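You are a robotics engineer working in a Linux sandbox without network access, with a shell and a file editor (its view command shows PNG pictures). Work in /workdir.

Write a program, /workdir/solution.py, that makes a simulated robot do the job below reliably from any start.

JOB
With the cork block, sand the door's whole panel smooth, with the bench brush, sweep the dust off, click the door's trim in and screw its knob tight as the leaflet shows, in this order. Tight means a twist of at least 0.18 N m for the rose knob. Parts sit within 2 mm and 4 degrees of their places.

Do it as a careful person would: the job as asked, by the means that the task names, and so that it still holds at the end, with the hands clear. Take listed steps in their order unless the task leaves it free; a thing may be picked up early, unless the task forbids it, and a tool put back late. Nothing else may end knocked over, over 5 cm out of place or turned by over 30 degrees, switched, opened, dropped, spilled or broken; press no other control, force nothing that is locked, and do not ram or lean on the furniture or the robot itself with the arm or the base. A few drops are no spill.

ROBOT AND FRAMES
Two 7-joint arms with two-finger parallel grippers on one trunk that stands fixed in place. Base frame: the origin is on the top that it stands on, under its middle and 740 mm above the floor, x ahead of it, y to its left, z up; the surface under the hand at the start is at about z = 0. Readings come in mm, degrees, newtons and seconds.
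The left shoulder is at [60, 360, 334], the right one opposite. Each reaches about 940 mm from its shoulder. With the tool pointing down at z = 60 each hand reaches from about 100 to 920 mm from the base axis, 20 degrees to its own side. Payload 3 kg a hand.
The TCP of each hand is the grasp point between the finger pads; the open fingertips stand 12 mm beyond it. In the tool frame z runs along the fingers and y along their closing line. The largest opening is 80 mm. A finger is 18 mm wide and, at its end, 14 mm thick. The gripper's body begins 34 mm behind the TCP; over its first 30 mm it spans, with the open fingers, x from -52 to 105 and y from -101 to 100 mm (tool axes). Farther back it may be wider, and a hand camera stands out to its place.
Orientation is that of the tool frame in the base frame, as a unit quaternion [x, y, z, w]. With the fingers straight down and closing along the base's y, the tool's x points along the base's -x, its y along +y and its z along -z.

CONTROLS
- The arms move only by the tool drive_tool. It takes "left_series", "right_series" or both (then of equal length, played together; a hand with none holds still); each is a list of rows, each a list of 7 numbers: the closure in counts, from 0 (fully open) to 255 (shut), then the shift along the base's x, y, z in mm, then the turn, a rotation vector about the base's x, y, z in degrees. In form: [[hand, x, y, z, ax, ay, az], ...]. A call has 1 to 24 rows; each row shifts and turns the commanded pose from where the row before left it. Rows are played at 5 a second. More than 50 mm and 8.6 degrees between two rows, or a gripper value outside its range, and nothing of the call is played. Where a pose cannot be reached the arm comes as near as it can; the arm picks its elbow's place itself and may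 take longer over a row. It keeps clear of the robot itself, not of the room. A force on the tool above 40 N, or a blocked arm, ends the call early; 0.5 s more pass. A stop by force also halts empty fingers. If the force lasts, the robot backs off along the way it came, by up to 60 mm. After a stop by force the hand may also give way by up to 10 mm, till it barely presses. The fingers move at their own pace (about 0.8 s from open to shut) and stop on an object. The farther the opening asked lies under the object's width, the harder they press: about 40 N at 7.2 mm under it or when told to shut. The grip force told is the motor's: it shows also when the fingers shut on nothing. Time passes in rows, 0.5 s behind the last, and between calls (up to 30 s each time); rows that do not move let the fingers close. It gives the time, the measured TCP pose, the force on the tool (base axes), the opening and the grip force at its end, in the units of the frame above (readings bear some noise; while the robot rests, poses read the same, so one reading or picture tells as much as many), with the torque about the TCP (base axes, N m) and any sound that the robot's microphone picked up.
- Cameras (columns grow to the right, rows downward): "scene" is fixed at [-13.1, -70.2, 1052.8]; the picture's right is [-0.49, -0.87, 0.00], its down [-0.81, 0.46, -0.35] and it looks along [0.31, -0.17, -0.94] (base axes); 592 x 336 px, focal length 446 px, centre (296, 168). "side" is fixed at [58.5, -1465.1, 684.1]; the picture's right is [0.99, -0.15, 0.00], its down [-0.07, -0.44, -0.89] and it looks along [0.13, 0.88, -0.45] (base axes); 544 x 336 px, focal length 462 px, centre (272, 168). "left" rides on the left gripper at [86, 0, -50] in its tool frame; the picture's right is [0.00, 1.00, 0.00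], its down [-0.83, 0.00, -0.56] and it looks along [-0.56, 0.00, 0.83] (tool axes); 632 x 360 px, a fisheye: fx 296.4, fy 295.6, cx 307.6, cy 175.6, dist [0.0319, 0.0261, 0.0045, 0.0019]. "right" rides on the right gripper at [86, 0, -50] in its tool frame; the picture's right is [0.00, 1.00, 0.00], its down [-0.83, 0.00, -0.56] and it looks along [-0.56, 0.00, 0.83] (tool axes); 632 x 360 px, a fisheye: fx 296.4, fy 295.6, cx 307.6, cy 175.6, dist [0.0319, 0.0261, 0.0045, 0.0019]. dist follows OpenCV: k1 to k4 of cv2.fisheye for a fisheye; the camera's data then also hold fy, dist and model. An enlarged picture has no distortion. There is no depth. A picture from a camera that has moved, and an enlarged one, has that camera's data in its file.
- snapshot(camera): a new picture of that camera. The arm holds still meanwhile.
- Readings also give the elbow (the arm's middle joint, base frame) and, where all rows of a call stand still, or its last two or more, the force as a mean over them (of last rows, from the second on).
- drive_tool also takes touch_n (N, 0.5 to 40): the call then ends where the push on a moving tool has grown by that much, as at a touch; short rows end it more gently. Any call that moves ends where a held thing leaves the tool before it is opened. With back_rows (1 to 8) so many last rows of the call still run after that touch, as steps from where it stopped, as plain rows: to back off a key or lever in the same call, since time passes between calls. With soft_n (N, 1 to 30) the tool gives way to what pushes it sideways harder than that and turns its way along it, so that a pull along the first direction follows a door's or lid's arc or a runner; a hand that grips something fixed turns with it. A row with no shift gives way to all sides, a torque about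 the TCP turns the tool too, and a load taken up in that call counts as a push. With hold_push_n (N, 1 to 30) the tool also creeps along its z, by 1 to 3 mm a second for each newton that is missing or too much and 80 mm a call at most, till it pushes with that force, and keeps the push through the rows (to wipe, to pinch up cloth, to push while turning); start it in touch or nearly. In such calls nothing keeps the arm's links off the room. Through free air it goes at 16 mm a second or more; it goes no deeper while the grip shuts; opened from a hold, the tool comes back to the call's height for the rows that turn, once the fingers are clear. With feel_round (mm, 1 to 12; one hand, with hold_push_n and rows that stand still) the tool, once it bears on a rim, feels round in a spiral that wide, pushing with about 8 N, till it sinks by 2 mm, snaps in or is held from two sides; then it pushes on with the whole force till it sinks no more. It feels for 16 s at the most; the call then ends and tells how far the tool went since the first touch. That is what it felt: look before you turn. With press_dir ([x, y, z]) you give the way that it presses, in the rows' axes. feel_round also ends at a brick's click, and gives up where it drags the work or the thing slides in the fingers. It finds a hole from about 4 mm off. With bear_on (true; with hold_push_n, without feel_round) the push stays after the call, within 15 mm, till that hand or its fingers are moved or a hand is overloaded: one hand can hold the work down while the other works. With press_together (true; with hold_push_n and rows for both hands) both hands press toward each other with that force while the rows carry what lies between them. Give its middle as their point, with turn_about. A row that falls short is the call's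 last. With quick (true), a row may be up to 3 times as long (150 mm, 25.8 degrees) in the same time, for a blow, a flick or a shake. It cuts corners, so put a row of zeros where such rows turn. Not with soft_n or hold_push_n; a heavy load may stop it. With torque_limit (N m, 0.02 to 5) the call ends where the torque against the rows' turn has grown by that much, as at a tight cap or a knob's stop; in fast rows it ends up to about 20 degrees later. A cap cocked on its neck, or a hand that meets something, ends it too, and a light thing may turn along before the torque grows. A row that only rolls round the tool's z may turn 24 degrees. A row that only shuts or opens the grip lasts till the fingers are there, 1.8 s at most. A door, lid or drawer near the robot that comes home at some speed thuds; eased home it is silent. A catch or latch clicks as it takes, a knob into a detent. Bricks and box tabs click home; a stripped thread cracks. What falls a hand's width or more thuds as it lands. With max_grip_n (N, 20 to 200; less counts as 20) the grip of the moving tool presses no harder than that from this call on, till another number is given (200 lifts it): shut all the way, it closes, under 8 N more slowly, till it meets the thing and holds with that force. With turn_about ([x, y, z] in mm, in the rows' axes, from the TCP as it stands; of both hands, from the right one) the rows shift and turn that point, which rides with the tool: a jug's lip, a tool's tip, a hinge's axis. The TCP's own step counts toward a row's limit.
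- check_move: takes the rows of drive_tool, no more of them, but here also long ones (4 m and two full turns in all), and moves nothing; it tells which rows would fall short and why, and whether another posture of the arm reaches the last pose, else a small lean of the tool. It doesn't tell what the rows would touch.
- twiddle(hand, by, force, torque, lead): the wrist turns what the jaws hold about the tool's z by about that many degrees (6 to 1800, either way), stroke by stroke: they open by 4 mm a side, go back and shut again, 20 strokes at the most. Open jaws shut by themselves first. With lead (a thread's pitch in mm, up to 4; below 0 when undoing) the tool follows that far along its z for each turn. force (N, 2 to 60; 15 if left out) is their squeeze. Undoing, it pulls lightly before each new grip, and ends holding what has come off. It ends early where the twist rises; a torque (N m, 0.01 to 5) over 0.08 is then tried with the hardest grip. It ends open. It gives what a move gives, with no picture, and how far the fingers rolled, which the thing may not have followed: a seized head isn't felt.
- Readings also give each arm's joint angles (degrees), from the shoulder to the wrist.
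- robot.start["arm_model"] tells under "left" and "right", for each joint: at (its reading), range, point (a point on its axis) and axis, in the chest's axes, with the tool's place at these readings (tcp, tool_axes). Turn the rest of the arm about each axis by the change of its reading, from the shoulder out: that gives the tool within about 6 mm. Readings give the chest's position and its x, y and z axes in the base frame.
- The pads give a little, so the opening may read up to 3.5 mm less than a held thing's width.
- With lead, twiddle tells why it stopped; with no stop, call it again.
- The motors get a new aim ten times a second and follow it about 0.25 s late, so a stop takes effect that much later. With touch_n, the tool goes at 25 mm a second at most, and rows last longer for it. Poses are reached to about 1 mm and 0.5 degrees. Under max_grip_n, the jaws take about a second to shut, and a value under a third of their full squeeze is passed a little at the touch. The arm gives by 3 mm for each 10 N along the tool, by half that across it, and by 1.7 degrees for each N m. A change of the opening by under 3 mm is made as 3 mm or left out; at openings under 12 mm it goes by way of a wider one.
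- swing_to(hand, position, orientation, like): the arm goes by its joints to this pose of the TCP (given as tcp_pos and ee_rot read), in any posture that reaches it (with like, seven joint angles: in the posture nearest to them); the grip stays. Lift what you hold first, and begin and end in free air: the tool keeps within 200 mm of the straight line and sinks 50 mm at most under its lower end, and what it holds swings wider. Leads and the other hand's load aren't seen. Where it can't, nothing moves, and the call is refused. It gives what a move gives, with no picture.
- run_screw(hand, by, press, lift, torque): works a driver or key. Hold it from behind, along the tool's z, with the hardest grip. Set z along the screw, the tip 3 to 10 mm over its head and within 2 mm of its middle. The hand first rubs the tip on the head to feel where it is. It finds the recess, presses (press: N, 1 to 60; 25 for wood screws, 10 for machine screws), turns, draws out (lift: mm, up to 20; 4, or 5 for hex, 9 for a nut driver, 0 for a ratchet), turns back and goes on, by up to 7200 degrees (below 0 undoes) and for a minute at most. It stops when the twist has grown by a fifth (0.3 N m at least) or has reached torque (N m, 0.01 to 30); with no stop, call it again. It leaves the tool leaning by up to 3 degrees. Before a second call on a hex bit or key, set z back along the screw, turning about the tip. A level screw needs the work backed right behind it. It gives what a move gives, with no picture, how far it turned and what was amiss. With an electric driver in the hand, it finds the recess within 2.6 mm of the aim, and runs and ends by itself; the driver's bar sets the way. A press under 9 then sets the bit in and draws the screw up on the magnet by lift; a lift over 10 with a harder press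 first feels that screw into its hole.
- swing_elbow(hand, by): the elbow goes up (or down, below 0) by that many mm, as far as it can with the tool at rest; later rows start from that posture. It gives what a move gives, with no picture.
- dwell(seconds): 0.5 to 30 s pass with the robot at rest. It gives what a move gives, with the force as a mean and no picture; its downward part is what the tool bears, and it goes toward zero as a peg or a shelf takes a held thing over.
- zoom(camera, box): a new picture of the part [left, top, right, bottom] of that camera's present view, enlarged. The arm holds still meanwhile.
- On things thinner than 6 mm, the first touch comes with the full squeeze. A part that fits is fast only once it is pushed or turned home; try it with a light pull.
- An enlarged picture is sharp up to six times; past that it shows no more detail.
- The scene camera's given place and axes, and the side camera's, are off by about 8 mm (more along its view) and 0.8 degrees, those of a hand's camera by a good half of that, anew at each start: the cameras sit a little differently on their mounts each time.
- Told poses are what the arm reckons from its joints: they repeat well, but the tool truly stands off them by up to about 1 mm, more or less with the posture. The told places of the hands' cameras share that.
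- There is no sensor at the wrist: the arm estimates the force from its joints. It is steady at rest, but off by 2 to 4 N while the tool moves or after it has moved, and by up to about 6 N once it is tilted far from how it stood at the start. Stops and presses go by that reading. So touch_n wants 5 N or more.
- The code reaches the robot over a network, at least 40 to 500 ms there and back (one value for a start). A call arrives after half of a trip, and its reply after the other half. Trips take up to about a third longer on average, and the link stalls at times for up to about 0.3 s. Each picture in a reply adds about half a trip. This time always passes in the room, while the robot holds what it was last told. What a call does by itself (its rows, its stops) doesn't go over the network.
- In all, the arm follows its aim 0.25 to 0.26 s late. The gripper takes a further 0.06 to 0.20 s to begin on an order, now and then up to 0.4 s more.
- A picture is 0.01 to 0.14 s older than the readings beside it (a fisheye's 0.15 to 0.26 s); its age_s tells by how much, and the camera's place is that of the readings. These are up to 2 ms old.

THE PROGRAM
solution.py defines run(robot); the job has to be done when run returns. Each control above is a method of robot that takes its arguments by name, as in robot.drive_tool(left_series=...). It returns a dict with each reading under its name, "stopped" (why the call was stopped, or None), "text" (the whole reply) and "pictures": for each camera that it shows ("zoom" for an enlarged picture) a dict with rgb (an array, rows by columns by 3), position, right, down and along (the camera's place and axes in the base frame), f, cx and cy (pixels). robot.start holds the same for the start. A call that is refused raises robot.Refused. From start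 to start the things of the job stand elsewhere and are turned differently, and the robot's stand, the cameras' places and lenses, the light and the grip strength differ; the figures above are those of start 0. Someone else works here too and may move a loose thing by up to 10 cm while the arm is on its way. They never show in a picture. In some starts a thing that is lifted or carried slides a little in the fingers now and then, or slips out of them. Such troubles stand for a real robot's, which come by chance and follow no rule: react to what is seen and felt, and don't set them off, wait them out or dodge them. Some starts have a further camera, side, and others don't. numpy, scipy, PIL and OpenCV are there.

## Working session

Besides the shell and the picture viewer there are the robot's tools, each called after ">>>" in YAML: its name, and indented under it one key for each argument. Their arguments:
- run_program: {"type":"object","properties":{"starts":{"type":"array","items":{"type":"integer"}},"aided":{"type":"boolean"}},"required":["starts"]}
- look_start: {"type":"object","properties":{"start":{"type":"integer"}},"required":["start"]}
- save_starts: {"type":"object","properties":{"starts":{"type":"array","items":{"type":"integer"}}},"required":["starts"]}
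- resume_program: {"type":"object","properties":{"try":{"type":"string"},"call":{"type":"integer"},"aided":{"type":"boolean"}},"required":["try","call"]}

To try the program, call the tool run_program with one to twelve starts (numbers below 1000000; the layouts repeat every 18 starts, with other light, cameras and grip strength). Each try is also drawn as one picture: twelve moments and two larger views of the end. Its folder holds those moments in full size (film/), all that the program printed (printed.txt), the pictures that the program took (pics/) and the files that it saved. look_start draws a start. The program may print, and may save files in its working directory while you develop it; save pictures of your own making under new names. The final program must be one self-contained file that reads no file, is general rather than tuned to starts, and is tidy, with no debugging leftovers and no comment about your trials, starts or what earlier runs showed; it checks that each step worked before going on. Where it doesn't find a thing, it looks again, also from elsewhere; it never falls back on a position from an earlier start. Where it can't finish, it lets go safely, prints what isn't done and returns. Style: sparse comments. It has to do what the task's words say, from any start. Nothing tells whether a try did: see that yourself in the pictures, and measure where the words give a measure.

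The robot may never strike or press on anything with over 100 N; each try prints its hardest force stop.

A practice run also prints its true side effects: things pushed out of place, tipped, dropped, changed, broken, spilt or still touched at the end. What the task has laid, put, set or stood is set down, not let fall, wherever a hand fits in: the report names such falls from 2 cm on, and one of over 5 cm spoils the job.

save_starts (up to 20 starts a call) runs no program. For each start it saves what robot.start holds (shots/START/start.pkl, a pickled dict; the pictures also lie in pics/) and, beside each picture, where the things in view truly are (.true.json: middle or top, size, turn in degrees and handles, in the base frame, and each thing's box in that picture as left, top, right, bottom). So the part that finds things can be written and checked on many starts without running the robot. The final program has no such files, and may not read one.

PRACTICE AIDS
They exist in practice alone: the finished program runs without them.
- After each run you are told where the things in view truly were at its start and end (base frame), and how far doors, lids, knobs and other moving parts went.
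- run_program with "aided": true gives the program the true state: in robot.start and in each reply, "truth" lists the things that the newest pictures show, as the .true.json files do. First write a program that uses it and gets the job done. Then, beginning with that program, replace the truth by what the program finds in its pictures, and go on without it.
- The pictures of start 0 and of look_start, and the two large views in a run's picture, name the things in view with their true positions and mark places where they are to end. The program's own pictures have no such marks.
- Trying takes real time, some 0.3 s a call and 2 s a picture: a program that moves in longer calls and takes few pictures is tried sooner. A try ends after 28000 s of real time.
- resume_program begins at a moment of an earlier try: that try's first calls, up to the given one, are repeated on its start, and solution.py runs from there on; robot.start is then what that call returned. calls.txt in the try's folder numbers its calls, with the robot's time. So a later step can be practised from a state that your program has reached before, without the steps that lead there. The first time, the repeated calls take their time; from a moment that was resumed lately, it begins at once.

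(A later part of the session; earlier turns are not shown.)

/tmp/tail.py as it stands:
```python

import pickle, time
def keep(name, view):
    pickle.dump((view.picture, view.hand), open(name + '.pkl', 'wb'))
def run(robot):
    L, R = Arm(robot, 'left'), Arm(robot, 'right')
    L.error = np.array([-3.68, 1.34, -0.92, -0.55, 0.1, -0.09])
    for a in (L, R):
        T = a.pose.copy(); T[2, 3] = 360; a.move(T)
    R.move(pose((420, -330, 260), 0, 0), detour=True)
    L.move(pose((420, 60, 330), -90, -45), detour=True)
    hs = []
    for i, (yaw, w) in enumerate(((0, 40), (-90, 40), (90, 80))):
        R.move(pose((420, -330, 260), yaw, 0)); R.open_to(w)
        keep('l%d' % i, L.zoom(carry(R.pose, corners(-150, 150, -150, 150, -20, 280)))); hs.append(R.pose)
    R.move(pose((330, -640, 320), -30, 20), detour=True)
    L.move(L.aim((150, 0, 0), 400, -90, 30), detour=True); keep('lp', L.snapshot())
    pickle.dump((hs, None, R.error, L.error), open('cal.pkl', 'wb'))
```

```bash
cd /workdir; cat src/f_job.py; cat dev/tail.py; cat dev/build.sh dev/lg.sh
```

```text
class Job:
    def __init__(self, robot):
        self.robot = robot
        self.left, self.right = Arm(robot, 'left'), Arm(robot, 'right')
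        self.arm, self.scene, self.origin = self.right, None, None
        self.last_seen, self.homes, self.haze = {}, {}, 0

    # Getting about

    def use(self, arm):
        if arm is not self.arm:
            self.travel(self.arm.rest)
            self.arm = arm
        return arm

    def travel(self, target):
        """Go to a pose by the lowest of a few routes that keeps clear of everything."""
        arm = self.arm
        points = self.scene.obstacles() if self.scene else np.zeros((0, 3))
        hang = arm.load.hand[2, 3] if arm.load else FINGERTIP
        lane = self.scene.door[0, 3] if self.scene else target[0, 3]
        best = (-np.inf, None)
        for level, by_lane in product((60, 85, 130, HIGH - FINGERTIP), (False, True)):
            z = max(level + hang, arm.pose[2, 3], target[2, 3])
            start, end = (raised(T, z - T[2, 3]) for T in (arm.pose, target))
            stops = [start, end]
            if by_lane:
                stops[1:1] = [arm.unfolded(pose((min(lane - T[0, 3], 0), 0, 0)) @ T) for T in stops]
            across = [T for a, b in zip(stops, stops[1:]) for T in arm.path(a, b, 30, detour=True)]
            room = min(min(clearance(T, HAND_BOXES + finger_boxes(arm.width), points),
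                           clearance(T @ inv(arm.load.hand), [box_of(arm.load.kind)], points) if arm.load else 12) for T in across)
            if room > best[0] + 1:
                best = (room, arm.path(arm.pose, start, 25) + across + arm.path(end, target, 25))
            if room > 11:
                break
        arm.follow(best[1])

    def back_off(self):
        """After a mishap: put down what is held, and rise clear."""
        arm = self.arm
        if arm.load:
            arm.move(raised(arm.pose, 30), 10)
            self.set_down(self.origin)
        arm.open_to(min(arm.width + 10, 80))
        arm.move(raised(arm.pose, max(130 - arm.pose[2, 3], 0)), 20)

    def attempt(self, step, tries=6):
        for _ in range(tries):
            try:
                step()
                return True
            except (Failed, self.robot.Refused) as trouble:
                print('Trouble:', trouble)
            try:
                self.back_off()
            except (Failed, self.robot.Refused) as trouble:
                print('Trouble in backing off:', trouble)
        return False

    # Looking

    def calibrate(self, arm, door, middle, stations, firmness):
        self.use(arm).open_to(80)
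        views = []
        for yaw, pitch, distance in stations:
            target = arm.aim(carry(door, (0, middle, 0)), distance, yaw, pitch)
            arm.move(target, detour=True)
            views.append(arm.zoom(carry(door, corners(-95, 95, -182, 132, 0, 0))))
        arm.move(raised(arm.pose, HIGH - arm.pose[2, 3]))
        door, arm.error = calibrate(views, door, firmness)
        white = np.median(views[0].flat(views[0].logs, door @ pose((0, 134, 0)), (80, 4), 1), (0, 1))
        arm.white = arm.white + white - white[1]
        return door

    def find_door(self):
        for arm in (self.left, self.right):
            arm.move(raised(arm.pose, HIGH - arm.pose[2, 3]))
        for arm in (self.left, self.right):
            arm.move(arm.rest, detour=True)
        arm = self.arm = self.right
        for y in (-330, -60, -560):
            arm.move(arm.unfolded(pose((400, y, HIGH), 0, 25)), detour=True)
            view = arm.snapshot()
            score, door = match(view, view.blue, door_template(3), pose((*view.eye[:2], DOOR_HEIGHT)), 420, 3, range(0, 360, 4))
            if score > 0.65:
                break
        else:
            raise Failed('the door was not seen')
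        stations = ((0, 30, 300), (0, 0, 330), (70, 10, 330), (60, 35, 280), (-70, 10, 330), (-60, 35, 280))
        door = self.calibrate(arm, door, -25, stations, 0.01)
        scene = Scene(door, [self.left.shoulder, self.right.shoulder])
        arm.move(pose((door[0, 3] + 80, door[1, 3], HIGH), 0, 10), detour=True)
        scene.leaflets['door'] = find_leaflets(arm.snapshot(), door)
        self.calibrate(self.left, door, 20, ((-10, 30, 280), (-30, 10, 330), (-110, 0, 300), (-70, 10, 250)), 1)
        self.scene = scene

    def survey(self, spot):
        """Look straight down on the bench from high over a spot given from the door."""
        below = np.array([*self.scene.door[:2, 3] + spot, self.scene.floor])
        target = self.arm.aim(below, 480, 0, 34)
        if self.arm.strain(target) > 10:
            target = self.use(self.left if self.arm is self.right else self.right).aim(below, 480, 0, 34)
        self.travel(target)
        if abs(self.arm.joints[2]) > 30:
            with suppress(self.robot.Refused):
                self.arm.swing(target, 0)
        self.arm.open_to(80)
        self.scene.update(self.arm.zoom(below + corners(-400, 400, -400, 400, 0, 0)), spot)
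        self.last_seen.update({thing.kind: spot for thing in self.scene.things})

    def choose(self, kind, places, pitches):
        """Look for a thing, from one spot after another, until there is a way to take it."""
        arms = {self.left: 3, self.right: 3, self.arm: 0}
        for spot in dict.fromkeys([self.last_seen.get(kind, SPOTS[0]), *SPOTS]):
            self.survey(spot)
            plan = best_plan(self.scene, arms, kind, places, pitches)
            if plan.cost > AWKWARD and kind in TRIM:
                aside = best_plan(self.scene, arms, kind, self.scene.free_places(kind, self.arm.pose[:3, 3]), (*pitches, -10, -20))
                if aside.cost + 10 < plan.cost:
                    self.set_down(self.take(aside).place)
                    self.survey(spot)
                    plan = best_plan(self.scene, arms, kind, places, pitches)
            if plan.arm:
                return plan
        raise Failed(f'no {kind} was seen that can be taken')

    # Taking and putting down

    def take(self, plan):
        """Look closely at the planned thing and grip it; gives the plan with the grip as it came out."""
        arm, thing, grip = self.use(plan.arm), plan.thing, plan.grip
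        self.scene.things = [other for other in self.scene.things if other is not thing]
        arm.open_to(80)
        self.travel(raised(thing.pose @ grip.hand, CLOSE_UP))
        margin = np.array(SIZE[thing.kind]) + (60, 60, 0)
        view = arm.zoom(carry(thing.pose, block(margin)))
        near = [found.pose for found in self.scene.find(view, [thing.kind], thing.pose[:3, 3], 100)
                if norm(found.pose[:3, 3] - thing.pose[:3, 3]) < 12]
        if not near:
            raise Failed(f'the {thing.kind} is no longer where it was seen')
        yaw = angles(thing.pose)[0]
        self.origin = pose(near[0][:3, 3], yaw + wrap(angles(near[0])[0] - yaw, 90))
        self.homes.setdefault(thing.kind, self.origin)
        pick = self.origin @ grip.hand
        arm.open_to(grip.opening)
        above = SIZE[thing.kind][2] + 14 - GRIPS[thing.kind][0]
        arm.move(raised(pick, above + 7), 25)
        arm.settle(raised(pick, above), np.zeros((1, 3)), 0.5)
        if arm.move(pick, 5, touch_n=14):
            raise Failed(f'the fingers met something on their way to the {thing.kind}')
        arm.open_to(0, max_grip_n=200)
        if not -4.5 < arm.width - grip.width < 2:
            raise Failed(f'the fingers did not close on the {thing.kind}')
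        x, _, z = carry(inv(pick), arm.pose[:3, 3])
        arm.load = grip._replace(hand=grip.hand @ pose((x, 0, z)), width=arm.width)
        arm.move(raised(arm.pose, 25), 10)
        return plan._replace(grip=arm.load)

    def set_down(self, place):
        arm, grip = self.arm, self.arm.load
        self.travel(raised(place @ grip.hand, 20))
        arm.move(raised(place @ grip.hand, 8), 6)
        arm.move(raised(place @ grip.hand, -6), 1, touch_n=6)
        arm.open_to(grip.opening)
        arm.move(raised(arm.pose, 60), 15)

    # Sanding and sweeping

    def inspect_panel(self):
        arm, door = self.use(self.right), self.scene.door
        self.travel(arm.aim(door[:3, 3], 260, 0, 30))
        arm.open_to(80)
        return judge_panel(arm.zoom(carry(door, corners(-60, 60, -105, 105, 0, 0))), door)

    def rub(self, kind, force, strokes):
        """Press a tool on the panel and draw it to and fro between these points; then put it back."""
        door = self.scene.door
        plan = self.take(self.choose(kind, [door], PITCHES))
        arm = self.arm
        stops = [door @ pose((x, y, 0)) @ plan.grip.hand for x, y in [(0, 0)] + strokes]
        self.travel(raised(stops[0], 20))
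        arm.move(raised(stops[0], 10), 6)
        arm.move(raised(stops[0], -8), 1, touch_n=6)
        arm.press(force, 4)
        catches = 0
        for i in range(1, len(stops), 2):
            line = [raised(T, arm.pose[2, 3] - T[2, 3]) for T in stops[i:i + 2]]
            way = [T for a, b in zip([arm.pose] + line, line) for T in arm.path(a, b, 25)]
            catches += arm.follow(way, hold_push_n=force, press_dir=[0, 0, -1])
            if catches > 2:
                raise Failed(f'the {kind} keeps catching on something')
        arm.move(raised(arm.pose, 25), 10)
        self.set_down(self.homes[kind])

    def sand(self):
        lengthwise = [(x, y) for x in (8, -8) * 4 for y in (72, -72)]
        self.rub('cork block', 12, lengthwise + [(x, y) for y in (-70, 70) for x in (8, -8) * 4])
        ridges, self.haze = self.inspect_panel()
        if ridges > 0.06:
            raise Failed('the panel is still rough')

    def sweep(self):
        self.rub('brush', 7, [(x, y) for x in (8, -8) * 2 for y in (95, -95)])
        if self.inspect_panel()[1] > max(0.009, self.haze - 0.011):
            raise Failed('the panel is still dusty')

    # Trim

    def sight(self, mouth):
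        """Measure the held part and its pocket in one picture; gives the hand's pose with the part in the mouth."""
        arm, scene = self.arm, self.scene
        size = SIZE[arm.load.kind]
        part = arm.pose @ inv(arm.load.hand)
        view = arm.zoom(np.r_[carry(part, block(size)), carry(mouth, block(np.add(size, (50, 50, -size[2]))))])
        scene.hide(view, scene.fitted, 4)
        outline = -np.clip(view.warm, 0.3, 1.25)
        stages = [(outline, 7), (outline, 4), (view.blue, 2), (view.blue, 1.2), (view.blue, 0.8)]
        part, seen = fit_pose(view, stages, partial(box_lines, size), part, (2, 0.5, 3, 0.7, 1, 0.3))
        if agreement(seen) < 0.3:
            raise Failed(f'the {arm.load.kind} sits askew in the fingers')
        scene.hide(view, scene.fitted + [Thing(arm.load.kind, part)], 6)
        empty = [pocket for pocket in POCKETS if not any(norm(thing.pose[:2, 3] - (scene.door @ seat(pocket))[:2, 3]) < 5 for thing in scene.fitted)]
        lines = place_lines(inv(mouth) @ scene.door, join([pocket_lines(pocket, 3) for pocket in empty]))
        mouth, seen = fit_pose(view, product([view.blue], (3, 2, 1.2, 0.8)), lambda _: lines, mouth, (2, 2, 0.3, 0.2, 0.05, 0.05))
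        arm.load = arm.load._replace(hand=inv(part) @ view.hand)
        return mouth

    def insert(self, mouth):
        """Set the held part into its pocket; gives the pocket's mouth as it was measured."""
        arm = self.arm
        kind = arm.load.kind
        inward = np.sign(carry(inv(mouth), self.scene.door[:3, 3])[1])
        for _ in range(3):
            self.travel(mouth @ pose((0, 22 * inward * ('strip' in kind), 30)) @ arm.load.hand)
            measured = self.sight(mouth)
            target = measured @ arm.load.hand
            arm.move(raised(target, 14), 15)
            arm.settle(raised(target, 3), carry(inv(arm.load.hand), block(SIZE[kind])), 0.3)
            if arm.sink(target, POCKET_DEPTH + 2, 1.2):
                return measured
            arm.move(raised(arm.pose, 20), 7)
        raise Failed(f'the {kind} did not go into its pocket')

    def click(self, kind, mouth, grip):
        """Press a part that lies in its pocket home with the shut fingertips."""
        arm = self.arm
        arm.open_to(grip.width + 10)
        arm.move(raised(arm.pose, 28), 10)
        arm.open_to(0)
        hand = pose((0, 0, 0), *angles(mouth @ grip.hand))
        tip = carry(hand, (9 * np.sign(angles(hand)[1].round()), 0, -FINGERTIP))
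        top = carry(mouth, (0, 0, box_of(kind)[5] - POCKET_DEPTH))
        arm.move(pose(top - tip + (0, 0, 10)) @ hand, 15)
        arm.move(pose(top - tip + (0, 0, 3.5)) @ hand, 4)
        if kind == 'plate':
            arm.press(12, 8)
            home = (arm.pose[:3, 3] + tip - top)[2] < 2
        else:
            for force in (10, 15, 20, 25, 30):
                if not arm.snapped():
                    arm.press(force, 4)
            if not arm.snapped():
                arm.move(raised(arm.pose, -3), 0.5, touch_n=9)
            home = arm.snapped()
        arm.move(raised(arm.pose, 35), 10)
        if not home:
            raise Failed(f'the {kind} did not go home')

    def fit(self, pocket):
        kind = pocket[0]
        mouths = [self.scene.door @ seat(pocket) @ pose(yaw=yaw) for yaw in range(0, 360, 90 if kind == 'rose' else 180)]
        plan = self.take(self.choose(kind, mouths, PITCHES))
        self.arm.heard = ''
        mouth = self.insert(plan.place)
        self.click(kind, mouth, self.arm.load)
        self.scene.fitted.append(Thing(kind, raised(mouth, -POCKET_DEPTH)))

    # Knob

    def hole(self):
        plate = self.scene.fitted[-1]
        return pose(carry(plate.pose, (0, 0, box_of('plate')[5])))

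    def set_knob(self):
        """Stand the knob's stud in the plate's hole."""
        plan = self.take(self.choose('knob', [self.hole() @ pose(yaw=yaw) for yaw in range(0, 360, 30)], PITCHES))
        arm = self.arm
        target = plan.place @ arm.load.hand
        self.travel(raised(target, 15))
        for _ in range(3):
            arm.settle(raised(target, 7), np.zeros((1, 3)), 0.3)
            if arm.sink(target, STUD_LENGTH, 4):
                break
        else:
            raise Failed('the knob did not go into its hole')
        arm.open_to(50)
        arm.move(raised(arm.pose, 50), 10)

    def screw_knob(self):
        """Run the knob down in long strokes with a light grip, tighten it, and feel that it has come down."""
        arm, hole = self.use(self.right), self.hole()
        grasp = raised(hole, HEAD_HEIGHT - STUD_LENGTH + 4)
        arm.open_to(46)
        self.travel(arm.unfolded(raised(grasp, 220) @ pose(pitch=10)))
        # This near the shoulder the hand only points straight down with the elbow swung aside.
        arm.swing(raised(grasp, 220), 1)
        arm.move(raised(grasp, 25), 25)
        arm.settle(grasp, np.zeros((1, 3)), 0.3)
        for stroke in range(20):
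            arm.roll(arm.joints[6] + 150)
            arm.open_to(0, max_grip_n=20)
            if abs(arm.width - 2 * HEAD_RADIUS) > 4:
                raise Failed('the fingers did not close on the knob')
            seated = arm.roll(-239, torque_limit=0.3)
            arm.open_to(46, max_grip_n=200)
            if seated and arm.tighten(TWIST) and arm.tighten(TWIST):
                break
        else:
            raise Failed('the knob did not come tight')
        arm.open_to(46)
        arm.roll(arm.joints[6] + 75)
        top = raised(hole, SIZE['knob'][2] - STUD_LENGTH + FINGERTIP) @ pose(yaw=angles(arm.pose)[0])
        arm.move(raised(top, 14), 10)
        arm.open_to(0)
        arm.move(raised(top, -3), 0.7, touch_n=7)
        proud = arm.pose[2, 3] - top[2, 3]
        arm.move(raised(grasp, 220) @ pose(yaw=angles(arm.pose)[0]), 20)
        if proud > 3:
            raise Failed('the knob jammed before it was down')


TWIST = 0.3
SPOTS = [(65, -310), (65, 320), (65, 0), (-10, 250), (130, 360), (-10, -360), (130, -260)]


def run(robot):
    job = Job(robot)
    steps = [('finding the door', job.find_door), ('sanding the panel', job.sand), ('sweeping the dust off', job.sweep)]
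    steps += [(f'clicking in a {pocket[0]}', partial(job.fit, pocket)) for pocket in POCKETS]
    steps += [('setting the knob in', job.set_knob), ('screwing the knob tight', job.screw_knob)]
    while steps and job.attempt(steps[0][1]):
        steps.pop(0)
    job.attempt(lambda: job.travel(job.arm.rest), 2)
    print('Not done: ' + '; '.join(name for name, _ in steps) if steps else 'The job is done.')


# ---- development hooks (not part of the final program)
import pickle as _pk
np.set_printoptions(precision=2, suppress=True, linewidth=200)
_n = [0]
_logf = []
def log(*a):
    if not _logf: _logf.append(open('log.txt', 'w'))
    print(*a, file=_logf[0], flush=True)
def _keep(tag, view, *extra):
    _n[0] += 1
    _pk.dump((view.picture, view.hand, view._args, extra), open('%03d_%s.pkl' % (_n[0], tag), 'wb'))
_vi = View.__init__
def _vinit(self, picture, hand, error, width, white):
    _vi(self, picture, hand, error, width, white); self._args = (error, width, white)
View.__init__ = _vinit
_z = Arm.zoom
def _zoom(self, points):
    import sys
    v = _z(self, points); f = sys._getframe(1); job = f.f_locals.get('self')
    _keep(f.f_code.co_name, v, self.side, tuple(self.load) if self.load else None, job.scene.door if getattr(job, 'scene', None) else None,
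          [tuple(t) for t in job.scene.fitted] if getattr(job, 'scene', None) else None, f.f_locals.get('mouth'))
    return v
Arm.zoom = _zoom
def _st(a):
    r = a.reply; s = a.side
    return '%s t%.0f p%s a%s F%s w%.1f q%s' % (s[0], r['clock'], a.pose[:3, 3].round(1), angles(a.pose).round(1), np.round(r[s + '_contact_force']).astype(int), a.width, np.round(r[s + '_joint angles']).astype(int))
_calls = [0]
_rd = Arm.read
def _read(self, reply):
    o = _rd(self, reply)
    if reply.get('stopped') and 'as much as was asked' not in reply['stopped']: log('   STOP', reply['stopped'][:230], _st(self))
    ex = [l for l in reply.get('text', '').split('\n') if l and 'allow a turn' not in l and not l.startswith(('left_', 'right_', 'clock', 'chest', 'stops so', 'stopped'))]
    if ex and reply is not self.robot.start: log('   note', str(ex)[:260])
    return o
Arm.read = _read
def _wrap(cls, name, show):
    f = getattr(cls, name)
    def g(self, *a, **k):
        r = f(self, *a, **k); show(self, r, *a, **k); return r
    setattr(cls, name, g)
_wrap(Job, 'choose', lambda j, p, *a: log('plan', p.thing.kind, p.arm.side, 'cost %.0f' % p.cost, 'at', p.thing.pose[:3, 3].round(), '%.0f' % angles(p.thing.pose)[0], 'grip', p.grip.hand[:3, 3].round(), angles(p.grip.hand)[:2].round(), p.grip.opening, 'to', p.place[:2, 3].round(), '%.0f' % angles(p.place)[0]))
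_wrap(Job, 'take', lambda j, p, *a: log('  took, close-up shift', (j.origin[:3, 3] - p.thing.pose[:3, 3]).round(1), _st(j.arm)))
_wrap(Job, 'set_down', lambda j, r, *a: log('  set down', _st(j.arm)))
_wrap(Job, 'find_door', lambda j, r: log('door', j.scene.door[:3, 3], angles(j.scene.door), j.right.error, j.left.error))
_wrap(Arm, 'press', lambda a, r, f, n, **k: log('    press', f, k or '', _st(a), a.heard))
_wrap(Arm, 'settle', lambda a, r, T, pts, tol: tol < 0.4 and log('    settle miss', (a.pose[:3, 3] - T[:3, 3]).round(2), (angles(a.pose) - angles(T)).round(2), 'z %.1f' % T[2, 3]))
_sg = Job.sight
def _sight(self, mouth):
    h = self.arm.load.hand; m = _sg(self, mouth); d = h @ inv(self.arm.load.hand); e = inv(mouth) @ m
    log('    sight part', d[:3, 3], angles(d), 'mouth', e[:3, 3], angles(e)); return m
Job.sight = _sight
_fl = Arm.follow
def _follow(self, poses, **o):
    r = _fl(self, poses, **o)
    if not o and norm(self.pose[:3, 3] - poses[-1][:3, 3]) > 4: log('   SHORT', poses[-1][:3, 3].round(), angles(poses[-1]).round(), _st(self))
    return r
Arm.follow = _follow
_rd2 = Arm.read
def _read2(self, reply):
    if reply.get('heard') and reply is not self.robot.start: log('   heard', reply['heard'], 't%.0f' % reply['clock'])
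    return _rd2(self, reply)
Arm.read = _read2
def resumed(robot, n):
    s = _pk.load(open('/workdir/shots/%d/start.pkl' % (n % 18), 'rb'))
    class R:
        start = {**s, **{k: v for k, v in robot.start.items() if k != 'pictures'}}
        def __getattr__(self, k): return getattr(robot, k)
    return R()
def tr(r, *names):
    return [(t['name'][:9], t['centre'], t['yaw'], t['tilt']) for t in r.get('truth', []) if any(n in t['name'] for n in names)]
_wrap(Arm, 'sink', lambda a, r, T, d, e: log('    sink', r, '%.1f' % (T[2, 3] - a.pose[2, 3]), _st(a)))
_wrap(Arm, 'tighten', lambda a, r, t: log('    tighten', r, _st(a)))
_wrap(Arm, 'swing', lambda a, r, T, s: log('    swing', _st(a)))
_wrap(Job, 'inspect_panel', lambda j, r: log('  panel', np.round(r, 3) * 100))
class Counting:
    def __init__(self, robot, n=0): self._r, self._n = robot, n
    def __getattr__(self, k):
        f = getattr(self._r, k)
        if k in ('start', 'Refused'): return f
        def g(**kw):
            self._n += 1; return f(**kw)
        return g
_ji = Job.__init__
def _jinit(self, robot): _ji(self, Counting(robot))
Job.__init__ = _jinit
def state(job):
    return dict(arm=job.arm.side, arms={a.side: (a.error, a.white, a.closure) for a in (job.left, job.right)}, last_seen=job.last_seen, homes=job.homes, haze=job.haze,
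                scene=job.scene and {**job.scene.__dict__, 'fitted': [tuple(t) for t in job.scene.fitted], 'things': [tuple(t) for t in job.scene.things]})
def restore(robot, n, f):
    job = Job(resumed(robot, n)); s = _pk.load(open(f, 'rb'))
    for a in (job.left, job.right): a.error, a.white, a.closure = s['arms'][a.side]
    job.arm = getattr(job, s['arm']); job.last_seen, job.homes, job.haze = s['last_seen'], s['homes'], s['haze']
    job.scene = Scene(s['scene']['door'], [job.left.shoulder, job.right.shoulder]); job.scene.__dict__.update(s['scene'])
    job.scene.fitted = [Thing(*t) for t in job.scene.fitted]; job.scene.things = [Thing(*t) for t in job.scene.things]
    return job
_at = Job.attempt
def _attempt(self, step, *a):
    def logged():
        n = self.robot._n; log('== call', n, 't%.0f' % self.arm.reply['clock'], getattr(step, '__name__', None) or step.args)
        _pk.dump(state(self), open('state_%03d.pkl' % n, 'wb'))
        try: step()
        except Exception as e: log('TROUBLE', repr(e)[:150], _st(self.arm)); raise
    return _at(self, logged, *a)
Job.attempt = _attempt
#!/bin/bash
cd /workdir; cat src/[a-y]_*.py "$@" > solution.py; python3 -c "import ast;ast.parse(open('solution.py').read())"
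#!/bin/bash
sed -E 's/stopped in row ([0-9]+) \([a-z]+ hand\): the force on the tool/row \1/; s/\(the readings are.*measured one//; s/changed by as much.*tool got/touch/' "$@" | cut -c1-${W:-190}
```

View /workdir/start0/pics/000_scene.png

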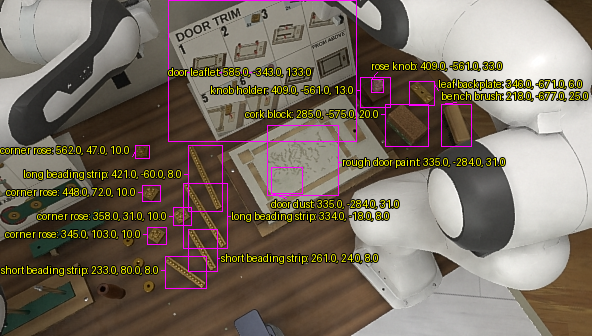

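```bash
cd /workdir; ls runs; ls runs/026_start22 | head -20; W=170 dev/lg.sh runs/026_start22/log.txt | grep -v -E "^    press|note|heard" | head -120; nproc
```

```text
002_start0
003_start0
004_start0
005_start0
006_start0
007_start0
008_start0
009_start0
010_start0
011_start0
012_start0
013_start0
014_start0
015_start0
016_start0
016_start7
017_start0
017_start7
018_start12
018_start13
018_start16
018_start2
018_start4
018_start5
018_start8
018_start9
019_start0
020_start0
021_start0
022_start1
023_start1
024_start1
025_start1
026_start22
026_start27
001_calibrate.pkl
002_calibrate.pkl
003_calibrate.pkl
004_calibrate.pkl
005_calibrate.pkl
006_calibrate.pkl
007_calibrate.pkl
008_calibrate.pkl
009_calibrate.pkl
010_calibrate.pkl
011_survey.pkl
012_take.pkl
013_inspect_panel.pkl
014_survey.pkl
015_take.pkl
016_inspect_panel.pkl
017_survey.pkl
018_survey.pkl
019_take.pkl
020_sight.pkl
== call 0 t0 g
door [ 335.   -283.79   29.98] [-0.04 -0.02 -0.03] [ 3.25 -0.02 -3.21  0.2  -0.29  0.23] [ 0.81 -3.21  4.32 -0.31  0.27  0.01]
== call 33 t54 sand
plan cork block right cost 40 at [ 174. -587.   -0.] 30 grip [ 0.  0. 27.] [ 0. 10.] 72 to [ 335. -284.] -0
   SHORT [ 174. -587.  137.] [30. 10. -0.] r t76 p[ 174.4 -588.1  173.2] a[30.1  9.9  0. ] F[1 2 0] w79.9 q[-112  -99   83  174   78   92 -137]
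  took, close-up shift [ 4.7 -2.   0. ] r t86 p[ 178.  -589.6   52.7] a[25.9  9.9 -0.2] F[ 2  1 -1] w52.7 q[-118  -80  111  170  102   70 -132]
   SHORT [ 335. -284.   78.] [-0. 10. -0.] r t90 p[ 343.3 -340.9  112.8] a[ 5.1 10.2  0.3] F[ 0  1 -1] w52.7 q[-66 -66  89 163  74  74 -50]
   SHORT [ 327. -214.   82.] [ 0. 10. -0.] r t137 p[ 324.4 -213.6   78.7] a[ 0.1 10.4 -0.5] F[0 2 1] w52.4 q[-55 -33  97 162  63  45 -17]
  set down r t150 p[ 178.1 -589.2   87.1] a[26.2 10.  -0. ] F[ 2  0 -1] w72.4 q[-118  -60   98  172   85   52 -131]
  panel [0.  1.6]
== call 76 t156 sweep
    swing r t164 p[ 442.2 -593.3  390.4] a[ 0.  33.9  0. ] F[1 2 1] w79.9 q[-31   0   6 108 -14 103 -24]
plan brush right cost 2 at [ 228. -677.   -0.] -6 grip [ 0.  0. 41.] [ 0. 20.] 54 to [ 335. -284.] -0
  took, close-up shift [-2.5  0.3  0. ] r t182 p[ 224.6 -676.3   66. ] a[-5.8 19.8  0.2] F[ 1  0 -1] w35.6 q[-41  10 -17 154 -25  31 -29]
  set down r t219 p[ 225.  -677.2  100.6] a[-5.8 19.9  0.5] F[3 2 0] w54.5 q[-36   3 -23 155 -23  37 -32]
  panel [0.  0.3]
== call 106 t225 (('rose', -74, -112, 0),)
plan rose right cost 6 at [369.  99.  -0.] 6 grip [ 0.  0. 19.] [ 0. 35.] 48 to [ 261. -396.] -0
  took, close-up shift [0.6 0.  0. ] r t257 p[369.7  98.7  44.6] a[ 9.3 34.9  0.2] F[1 0 2] w29.0 q[ 28  44  23 103   7  63  36]
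    sight part [2.38 0.   1.45] [-0.32  0.09  0.01] mouth [ 0.43 -0.17 -0.07] [ 0.1  0.  -0. ]
    settle miss [-0.03 -0.09 -0.32] [0.19 0.27 0.23] z 50.7
    sink False -1.1 r t311 p[ 255.9 -405.3   48.8] a[ 2.5 34.3 -0.6] F[3 0 9] w29.0 q[ -9   6   0 167 -11  41  -2]
    sight part [ 0.93  0.19 -0.51] [0.23 0.13 0.02] mouth [ 0.4  -0.07 -0.06] [ 0.12  0.   -0.  ]
    settle miss [0.17 0.08 0.18] [ 0.11 -0.07  0.04] z 51.2
   STOP stopped in row 3 (right hand): it sank and bears again, or is held from two sides; the commanded pose is now the measured one r t326 p[ 257.5 -397.1   48.5] a[ 0.
   STOP stopped in row 3 (right hand): it sank and bears again, or is held from two sides; the commanded pose is now the measured one r t331 p[ 255.8 -395.1   48.3] a[ 1.
    sink False -0.1 r t331 p[ 255.8 -395.1   48.3] a[ 1.2 35.5  0.3] F[2 1 1] w29.0 q[ -8   6   0 166  -7  42  -2]
    sight part [-3.74  0.03  0.22] [ 0.27  0.07 -0.06] mouth [ 0.41 -0.02 -0.04] [ 0.08  0.   -0.  ]
    settle miss [-0.16 -0.03  0.17] [-0.21  0.11  0.02] z 51.0
    sink True 2.9 r t352 p[ 261.5 -395.7   45.1] a[-0.4 34.8  0. ] F[ 2  2 11] w29.0 q[ -8   7   0 166  -6  42  -1]
   SHORT [ 262. -395.   95.] [ 0. 35.  0.] r t364 p[ 260.7 -395.2   90.2] a[ 0.2 34.9 -0. ] F[1 2 0] w0.0 q[ -7  -4   0 167  -5  51  -3]
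== call 168 t364 (('rose', 74, -112, 0),)
plan rose right cost 1 at [428. -45.  -0.] 24 grip [ 0.  0. 18.] [ 0. 20.] 48 to [ 409. -396.] -0
  took, close-up shift [-0.1  0.9  0. ] r t389 p[426.9 -44.5  43. ] a[23.4 20.   0.1] F[1 1 0] w29.0 q[ 14  31  24 125 -10  47  22]
    sight part [-0.15  0.23  0.71] [0.09 0.37 0.11] mouth [ 0.32  0.29 -0.02] [ 0.04 -0.   -0.  ]
    settle miss [0.06 0.03 0.54] [-0.12  0.43 -0.01] z 50.9
    sink True 3.1 r t407 p[ 408.6 -395.8   44.8] a[ 0.1 19.6 -0.3] F[0 1 1] w29.0 q[-13  15   6 151  -7  34   0]
   SHORT [ 406. -395.   95.] [ 0. 19.  0.] r t419 p[ 404.4 -395.3   88.2] a[ 0.1 19.2  0.1] F[1 1 1] w0.0 q[-13   6   7 153  -4  41  -2]
== call 199 t419 (('rose', -74, 112, 0),)
    swing r t429 p[441.9  37.  391. ] a[-0.2 34.1 -0.2] F[ 0 -1  1] w0.0 q[ 20  17  21  89  16 102  41]
plan rose right cost 4 at [503.  39.  -0.] 32 grip [ 0.  0. 19.] [90. 28.] 48 to [ 261. -172.] -0
TROUBLE Failed('the fingers did not close on the rose') r t451 p[502.1  39.6  18.6] a[122.1  27.9   0. ] F[0 0 0] w0.0 q[ 27  45  23 104 -56  56 -36]
== call 217 t454 (('rose', -74, 112, 0),)
plan rose right cost 3 at [491. 100.  -0.] 29 grip [ 0.  0. 18.] [ 0. 20.] 48 to [ 261. -172.] -0
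  took, close-up shift [-0.7  1.   0. ] r t479 p[490.2 100.7  43.6] a[29.1 19.9  0.2] F[1 0 0] w29.0 q[ 30  50  19  88 -10  64  22]
    sight part [-0.27  0.26  0.7 ] [0.05 0.3  0.08] mouth [ 0.27 -0.06 -0.13] [-0.07  0.    0.  ]
    settle miss [0.21 0.41 0.63] [ 0.03  0.13 -0.14] z 50.6
   STOP row 13 passed its limit at 40 N  r t501 p[ 261.6 -171.8   44.7] a[-0.1 19.5 -0. ] F[ 2  1 -1] w29.0 q[ 14   8  25 166  23  24  18]
    sink True 2.9 r t501 p[ 261.6 -171.8   44.7] a[-0.1 19.5 -0. ] F[ 2  1 -1] w29.0 q[ 14   8  25 166  23  24  18]
   STOP row 3 passed its limit at 40 N  r t509 p[ 257.8 -171.2   60.2] a[-0.2 19.7 -0.3] F[ 0  3 -1] w0.0 q[ 15   3  26 167  24  28  18]
== call 249 t510 (('rose', 74, 112, 0),)
  took, close-up shift [-1.5  0.   0. ] l t547 p[586.6  51.4  42.4] a[-55.6 -19.9  -0. ] F[ 0 -1  0] w29.0 q[ 31  36   3 120  46   8 -67]
  set down l t558 p[434.2  46.2  77.8] a[-89.9 -20.2   0.1] F[0 0 0] w48.1 q[  21   19   21  142   52   11 -100]
plan rose right cost 2 at [436.  46.  -0.] 1 grip [ 0.  0. 18.] [ 0. 20.] 48 to [ 409. -172.] -0
  took, close-up shift [-0.1  1.1  0. ] r t591 p[435.5  48.   43. ] a[ 0.2 20.3 -0.3] F[1 1 0] w29.0 q[ 24  37  21 113   1  47  41]
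    sight part [0.21 0.29 0.7 ] [-0.16  0.24 -0.04] mouth [ 0.05  0.27 -0.12] [0.02 0.   0.  ]
    settle miss [-0.07 -0.04 -0.04] [-0.38 -0.15 -0.05] z 50.3
    sink True 2.6 r t611 p[ 409.3 -171.8   44.7] a[ 0.3 19.6 -0.1] F[1 0 1] w29.0 q[  8  19  17 143   4  36  21]
   SHORT [ 406. -171.   95.] [ 0. 20. -0.] r t623 p[ 404.  -171.4   88.2] a[ 0.2 19.8 -0.4] F[ 2  1 -1] w0.0 q[  7  12  18 145   7  42  20]
== call 306 t623 (('long strip', -74, 0, -90),)
plan long strip left cost 7 at [292. -15.  -0.] 7 grip [-15.   0.  16.] [0. 0.] 32 to [ 261. -284.] -90
  took, close-up shift [0.6 0.  0. ] l t657 p[277.2 -17.1  41.1] a[ 7.7 -0.6 -0.2] F[-1 -1 -1] w13.1 q[-70 -28 140 144  53  22  30]
   SHORT [ 283. -268.   76.] [-90.  -0.   0.] l t661 p[ 282.6 -259.3   76.1] a[-86.4   0.2   0. ] F[-1 -1  0] w13.1 q[-94 -41 163 101  16  41 -26]
    sight part [-0.45  0.04  0.41] [ 0.01  0.55 -0.03] mouth [0.07 0.02 0.14] [-0.25 -0.   -0.  ]
   SHORT [ 261. -269.   60.] [-90.  -1.   0.] l t662 p[ 282.5 -259.3   75.8] a[-86.4   0.3   0. ] F[-1 -1  0] w13.1 q[-94 -41 163 101  16  41 -26]
   SHORT [ 261. -269.   49.] [-90.  -1.   0.] l t663 p[ 282.5 -259.3   75.8] a[-86.4   0.3   0. ] F[-1 -1  0] w13.1 q[-94 -41 163 101  16  41 -26]
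   SHORT [ 261. -269.   49.] [-90.  -1.   0.] l t664 p[ 282.5 -259.3   75.8] a[-86.4   0.3   0. ] F[-1 -1  0] w13.1 q[-94 -41 163 101  16  41 -26]
   SHORT [ 261. -269.   49.] [-90.  -1.   0.] l t665 p[ 282.5 -259.3   75.8] a[-86.4   0.3   0. ] F[-1 -1  0] w13.1 q[-94 -41 163 101  16  41 -26]
   SHORT [ 261. -269.   49.] [-90.  -1.   0.] l t666 p[ 282.5 -259.3   75.8] a[-86.4   0.3   0. ] F[ 0 -1  0] w13.1 q[-94 -41 163 101  16  41 -26]
   SHORT [ 261. -269.   49.] [-90.  -1.   0.] l t667 p[ 282.5 -259.3   75.8] a[-86.4   0.3   0. ] F[-1 -1  0] w13.1 q[-94 -41 163 101  16  41 -26]
   SHORT [ 261. -269.   49.] [-90.  -1.   0.] l t668 p[ 282.5 -259.3   75.8] a[-86.4   0.3   0. ] F[-1 -1  0] w13.1 q[-94 -41 163 101  16  41 -26]
   SHORT [ 261. -269.   49.] [-90.  -1.   0.] l t668 p[ 282.5 -259.3   75.9] a[-86.4   0.3   0. ] F[-1 -1  0] w13.1 q[-94 -41 163 101  16  41 -26]
   SHORT [ 261. -269.   49.] [-90.  -1.   0.] l t669 p[ 282.5 -259.3   75.8] a[-86.4   0.3   0. ] F[ 0 -1  0] w13.1 q[-94 -41 163 101  16  41 -26]
    settle miss [21.46  9.27 27.26] [ 3.86  0.91 -0.05] z 48.5
   STOP stopped in row 3 (left hand): the arm was blocked (arm near the other arm); the commanded pose is now the measured one l t713 p[ 268.9 -273.5   43.9] a[-88.1  -0.
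    sink True 1.6 l t713 p[ 268.9 -273.5   43.9] a[-88.1  -0.6  -0. ] F[-3  4 11] w13.1 q[-92 -46 162  98  20  39 -29]
   SHORT [ 270. -274.   72.] [-88.  -1.  -0.] l t715 p[ 269.6 -274.2   43.8] a[-88.1  -0.6  -0. ] F[0 0 0] w23.0 q[-92 -46 162  98  20  39 -29]
   SHORT [ 261. -293.   63.] [-90.  -1.   0.] l t717 p[ 269.6 -274.2   43.7] a[-88.1  -0.6  -0. ] F[-1  0  0] w13.1 q[-92 -46 162  98  20  39 -29]
   SHORT [ 261. -293.   57.] [-90.  -1.   0.] l t718 p[ 269.6 -274.2   43.7] a[-88.1  -0.6  -0. ] F[0 0 0] w13.1 q[-92 -46 162  98  20  39 -29]
   STOP stopped in row 3 (left hand): the arm was blocked (forearm on the other arm); the commanded pose is now the measured one l t726 p[ 271.  -274.3   43.3] a[-88.1  -
   SHORT [ 271. -274.   78.] [-88.  -1.   0.] l t727 p[ 271.  -274.1   43.3] a[-88.1  -0.9   0.1] F[ 0  0 -1] w13.1 q[-90 -46 160  98  23  39 -30]
TROUBLE Failed('the long strip did not go home') l t727 p[ 271.  -274.1   43.3] a[-88.1  -0.9   0.1] F[ 0  0 -1] w13.1 q[-90 -46 160  98  23  39 -30]
   SHORT [ 271. -274.  130.] [-88.  -1.   0.] l t729 p[ 271.2 -273.8   43.6] a[-88.1  -0.7   0.1] F[0 0 0] w23.0 q[-90 -46 160  98  23  39 -30]
== call 351 t729 (('long strip', -74, 0, -90),)
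   SHORT [442.  36. 390.] [ 0. 34.  0.] l t732 p[ 309.2 -204.    45.8] a[-68.1   2.   -7.6] F[ 0 -3  4] w23.0 q[-83 -45 146 106  46  46 -33]
    swing l t737 p[442.5  35.8 390.7] a[-0.6 34.1 -0.3] F[0 1 1] w23.0 q[ 23   8  10  99  17 102  32]
plan long strip left cost 11 at [263. -79.  -0.] -4 grip [-15.   0.  16.] [0. 0.] 24 to [ 261. -284.] -90
  took, close-up shift [0.6 0.8 0. ] l t754 p[248.8 -77.1  40.9] a[-3.3 -0.2  0.2] F[1 0 0] w13.1 q[ 44  25  19 139 -26  19  82]
    sight part [0.05 0.03 0.35] [-0.13  0.02 -0.04] mouth [ 0.53 -0.07  0.28] [-0.13 -0.01  0.  ]
    settle miss [ 0.31 -0.1   0.32] [-0.12 -0.1  -0.06] z 49.1
    sink True 3.4 l t777 p[ 261.2 -269.5   42.7] a[-89.8  -0.1   0.2] F[0 0 0] w13.1 q[ 43  50  32  98 -37  43   4]
   SHORT [ 262. -284.   89.] [-90.  -0.  -0.] l t790 p[ 261.6 -284.    78.3] a[-89.8  -0.1  -0.2] F[0 0 0] w0.0 q[ 43  48  34  96 -34  47   2]
== call 387 t790 (('long strip', 74, 0, -90),)
plan long strip right cost 18 at [ 310. -260.   30.] 90 grip [ 0.  0. 19.] [ 0. 28.] 32 to [ 409. -284.] -90
  took, close-up shift [ 0.8 -1.2  0. ] r t836 p[ 310.6 -261.6   73. ] a[89.2 28.3 -0.4] F[1 0 0] w13.0 q[ 16   0  13 166 -44  36 -19]
    sight part [0.24 0.18 0.91] [0.32 0.57 0.01] mouth [0.07 0.16 0.12] [ 0.06  0.   -0.01]
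    settle miss [-0.58  0.45  0.16] [-0.05  0.01 -0.01] z 51.1
    sink True 2.6 r t862 p[ 409.  -283.7   45.5] a[-90.2  27.7   0. ] F[2 2 0] w13.0 q[  3  13   6 155  75  27  27]
   SHORT [ 409. -282.   91.] [-90.  27.  -0.] r t876 p[ 408.6 -281.4   83.4] a[-90.4  27.4  -0.4] F[ 0  2 -1] w0.0 q[  4   5   5 158  66  29  37]
== call 434 t876 (('short strip', 0, -112, 0),)
plan short strip right cost 2 at [263.  38.  -0.] 2 grip [ 0.  0. 18.] [ 0. 20.] 32 to [ 335. -396.] -0
  took, close-up shift [ 1.  -1.8  0. ] r t904 p[264.3  35.8  43.5] a[ 1.7 20.  -0. ] F[ 1  0 -1] w13.0 q[ 32  24  25 139  11  31  44]
    sight part [-0.31  0.19  0.55] [ 0.1   0.49 -0.09] mouth [ 0.19 -0.18  0.01] [-0.04  0.   -0.  ]
    settle miss [-0.14  0.07  0.07] [-0.11  0.21 -0.22] z 51.0
    sink True 3.3 r t924 p[ 335.8 -396.4   44.7] a[-0.3 19.7 -0.2] F[1 2 1] w13.0 q[ -6   8  -1 163  -5  28  -2]
   SHORT [ 330. -396.   91.] [-0. 19.  0.] r t934 p[ 330.4 -396.1   85.8] a[-0.1 19.5  0.2] F[2 0 0] w0.0 q[ -6  -3   0 166  -4  36  -4]
== call 467 t934 (('short strip', 0, 112, 0),)
plan short strip right cost 2 at [238.  99.  -0.] 24 grip [ 0.  0. 18.] [ 0. 20.] 32 to [ 335. -172.] -0
  took, close-up shift [ 1.9 -0.6  0. ] r t971 p[239.9  98.   42.6] a[23.6 20.2 -0. ] F[ 0  0 -2] w13.0 q[ 35  32  28 126  -3  41  41]
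    sight part [-0.35  0.21  0.54] [ 0.16  0.31 -0.09] mouth [-0.16 -0.02  0.06] [0.03 0.   0.  ]
    settle miss [ 0.02  0.44 -0.25] [-0.33  0.03 -0.14] z 50.6
    sink True 2.8 r t993 p[ 335.3 -171.6   44.8] a[ 0.  19.9  0.2] F[ 2 -1  0] w13.0 q[ 10  13  20 155  11  30  20]
   SHORT [ 331. -172.   91.] [-0. 20. -0.] r t1004 p[ 330.3 -172.2   86.1] a[-0.1 19.7 -0.1] F[0 1 0] w0.0 q[  9   4  22 157  14  37  19]
== call 507 t1004 (('plate', 0, -163, 0),)
plan plate right cost 12 at [ 535. -642.   -0.] 26 grip [ 0.  0. 17.] [-90.  10.] 80 to [ 335. -447.] -0
  took, close-up shift [-0.4 -0.1  0. ] r t1031 p[ 535.4 -641.6   41.6] a[-65.4  10.2   0.4] F[ 0  2 -2] w65.5 q[-18  34 -14 118  22  39  18]
    sight part [0.21 0.11 0.17] [ 0.27 -0.03 -0.01] mouth [ 0.43 -0.1   0.09] [-0.07 -0.   -0.  ]
    settle miss [ 0.41  0.24 -0.21] [-0.19 -0.49  0.04] z 49.8
   STOP stopped in row 3 (right hand): it sank and bears again, or is held from two sides; the commanded pose is now the measured one r t1059 p[ 335.4 -446.6   43.8] a[-9
    sink True 3.0 r t1059 p[ 335.4 -446.6   43.8] a[-90.    8.8   0. ] F[ 1  1 -1] w65.5 q[ -2   8  -7 167  56  12  25]
2
```

```bash
cd /workdir; ls runs/021_start0 | grep -v pkl; cat runs/021_start0/calls.txt | head -5; grep -n -i -B6 -A8 "slipped\|left the tool" runs/021_start0/printed.txt | cut -c1-230 | head -60; echo; W=200 dev/lg.sh runs/026_start27/log.txt | grep -B8 -A8 -m1 -i "slip\|left the tool\|askew"
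```

```text
calls.txt
film
film.png
log.txt
pics
printed.txt
solution.py
1 1.0 s drive_tool
2 2.0 s drive_tool
3 6.3 s drive_tool
4 8.1 s drive_tool
5 10.6 s drive_tool
1:Trouble: the brush slipped out of the fingers
2-Trouble: the fingers met something on their way to the brush
3-Trouble: the fingers met something on their way to the brush

  took, close-up shift [-4.5  0.8  0. ] r t164 p[ 160.1 -609.5   66.4] a[29.8 27.8 -0.1] F[-1  3 -2] w35.6 q[-26   0 -37 170 -74  29 -22]
    press 7  r t174 p[ 334.8 -284.    71.2] a[-0.3 27.9  0. ] F[-6 -1  4] w35.6 q[ 16   6  -3 158   9  44   5] 
  set down r t201 p[ 159.  -610.6  100.8] a[29.9 27.8 -0.1] F[-2  1 -2] w54.6 q[-30 -12 -34 172 -68  38 -30]
  panel [ 1.4 -0.1]
== call 106 t207 (('rose', -74, -112, 0),)
plan rose right cost 6 at [404. 116.  -0.] -2 grip [ 0.  0. 19.] [ 0. 35.] 48 to [ 261. -396.] -0
  took, close-up shift [ 0.8 -0.   0. ] r t236 p[404.3 116.3  43.3] a[-0.8 35.4  0.2] F[-4  1 -2] w29.0 q[38 45 10 96 20 65 35]
    sight part [ 0.32 -0.03  0.64] [-0.05  0.02 -0.01] mouth [ 0.5   0.05 -0.06] [ 0.11  0.   -0.  ]
TROUBLE Failed('the rose slipped out of the fingers') r t246 p[ 261.7 -395.    56.7] a[ 0.  35.  -0.4] F[-3 10 29] w22.0 q[  8   5 -15 166  -4  44  -3]
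   SHORT [ 263. -395.  130.] [ 0. 35. -0.] r t250 p[ 259.2 -396.6  118.8] a[ 0.2 35.  -0. ] F[-2  0 -1] w31.9 q[  7 -11 -15 168  -8  58  -1]
== call 129 t250 (('rose', -74, -112, 0),)
plan rose right cost 7 at [352.  87.  -0.] -31 grip [ 0.  0. 19.] [ 0. 35.] 48 to [ 261. -396.] -0
  took, close-up shift [1.4 0.5 0. ] r t274 p[353.2  87.7  43.6] a[-31.9  34.6   0.1] F[-1  0 -2] w29.0 q[ 30  34  19 122  39  39  46]
    sight part [-3.49 -0.2   0.24] [-0.29  0.01  0.08] mouth [ 0.5  -0.18 -0.04] [ 0.12  0.   -0.  ]
   heard snap t282
   STOP row 5 passed its limit at 44 N  r t282 p[ 267.6 -395.9   63.9] a[ 0.7 34.9 -0.1] F[ 0 -1 -1] w29.0 q[ -2   3  -5 166  -6  46  -2]
   note ['heard: snap']
```

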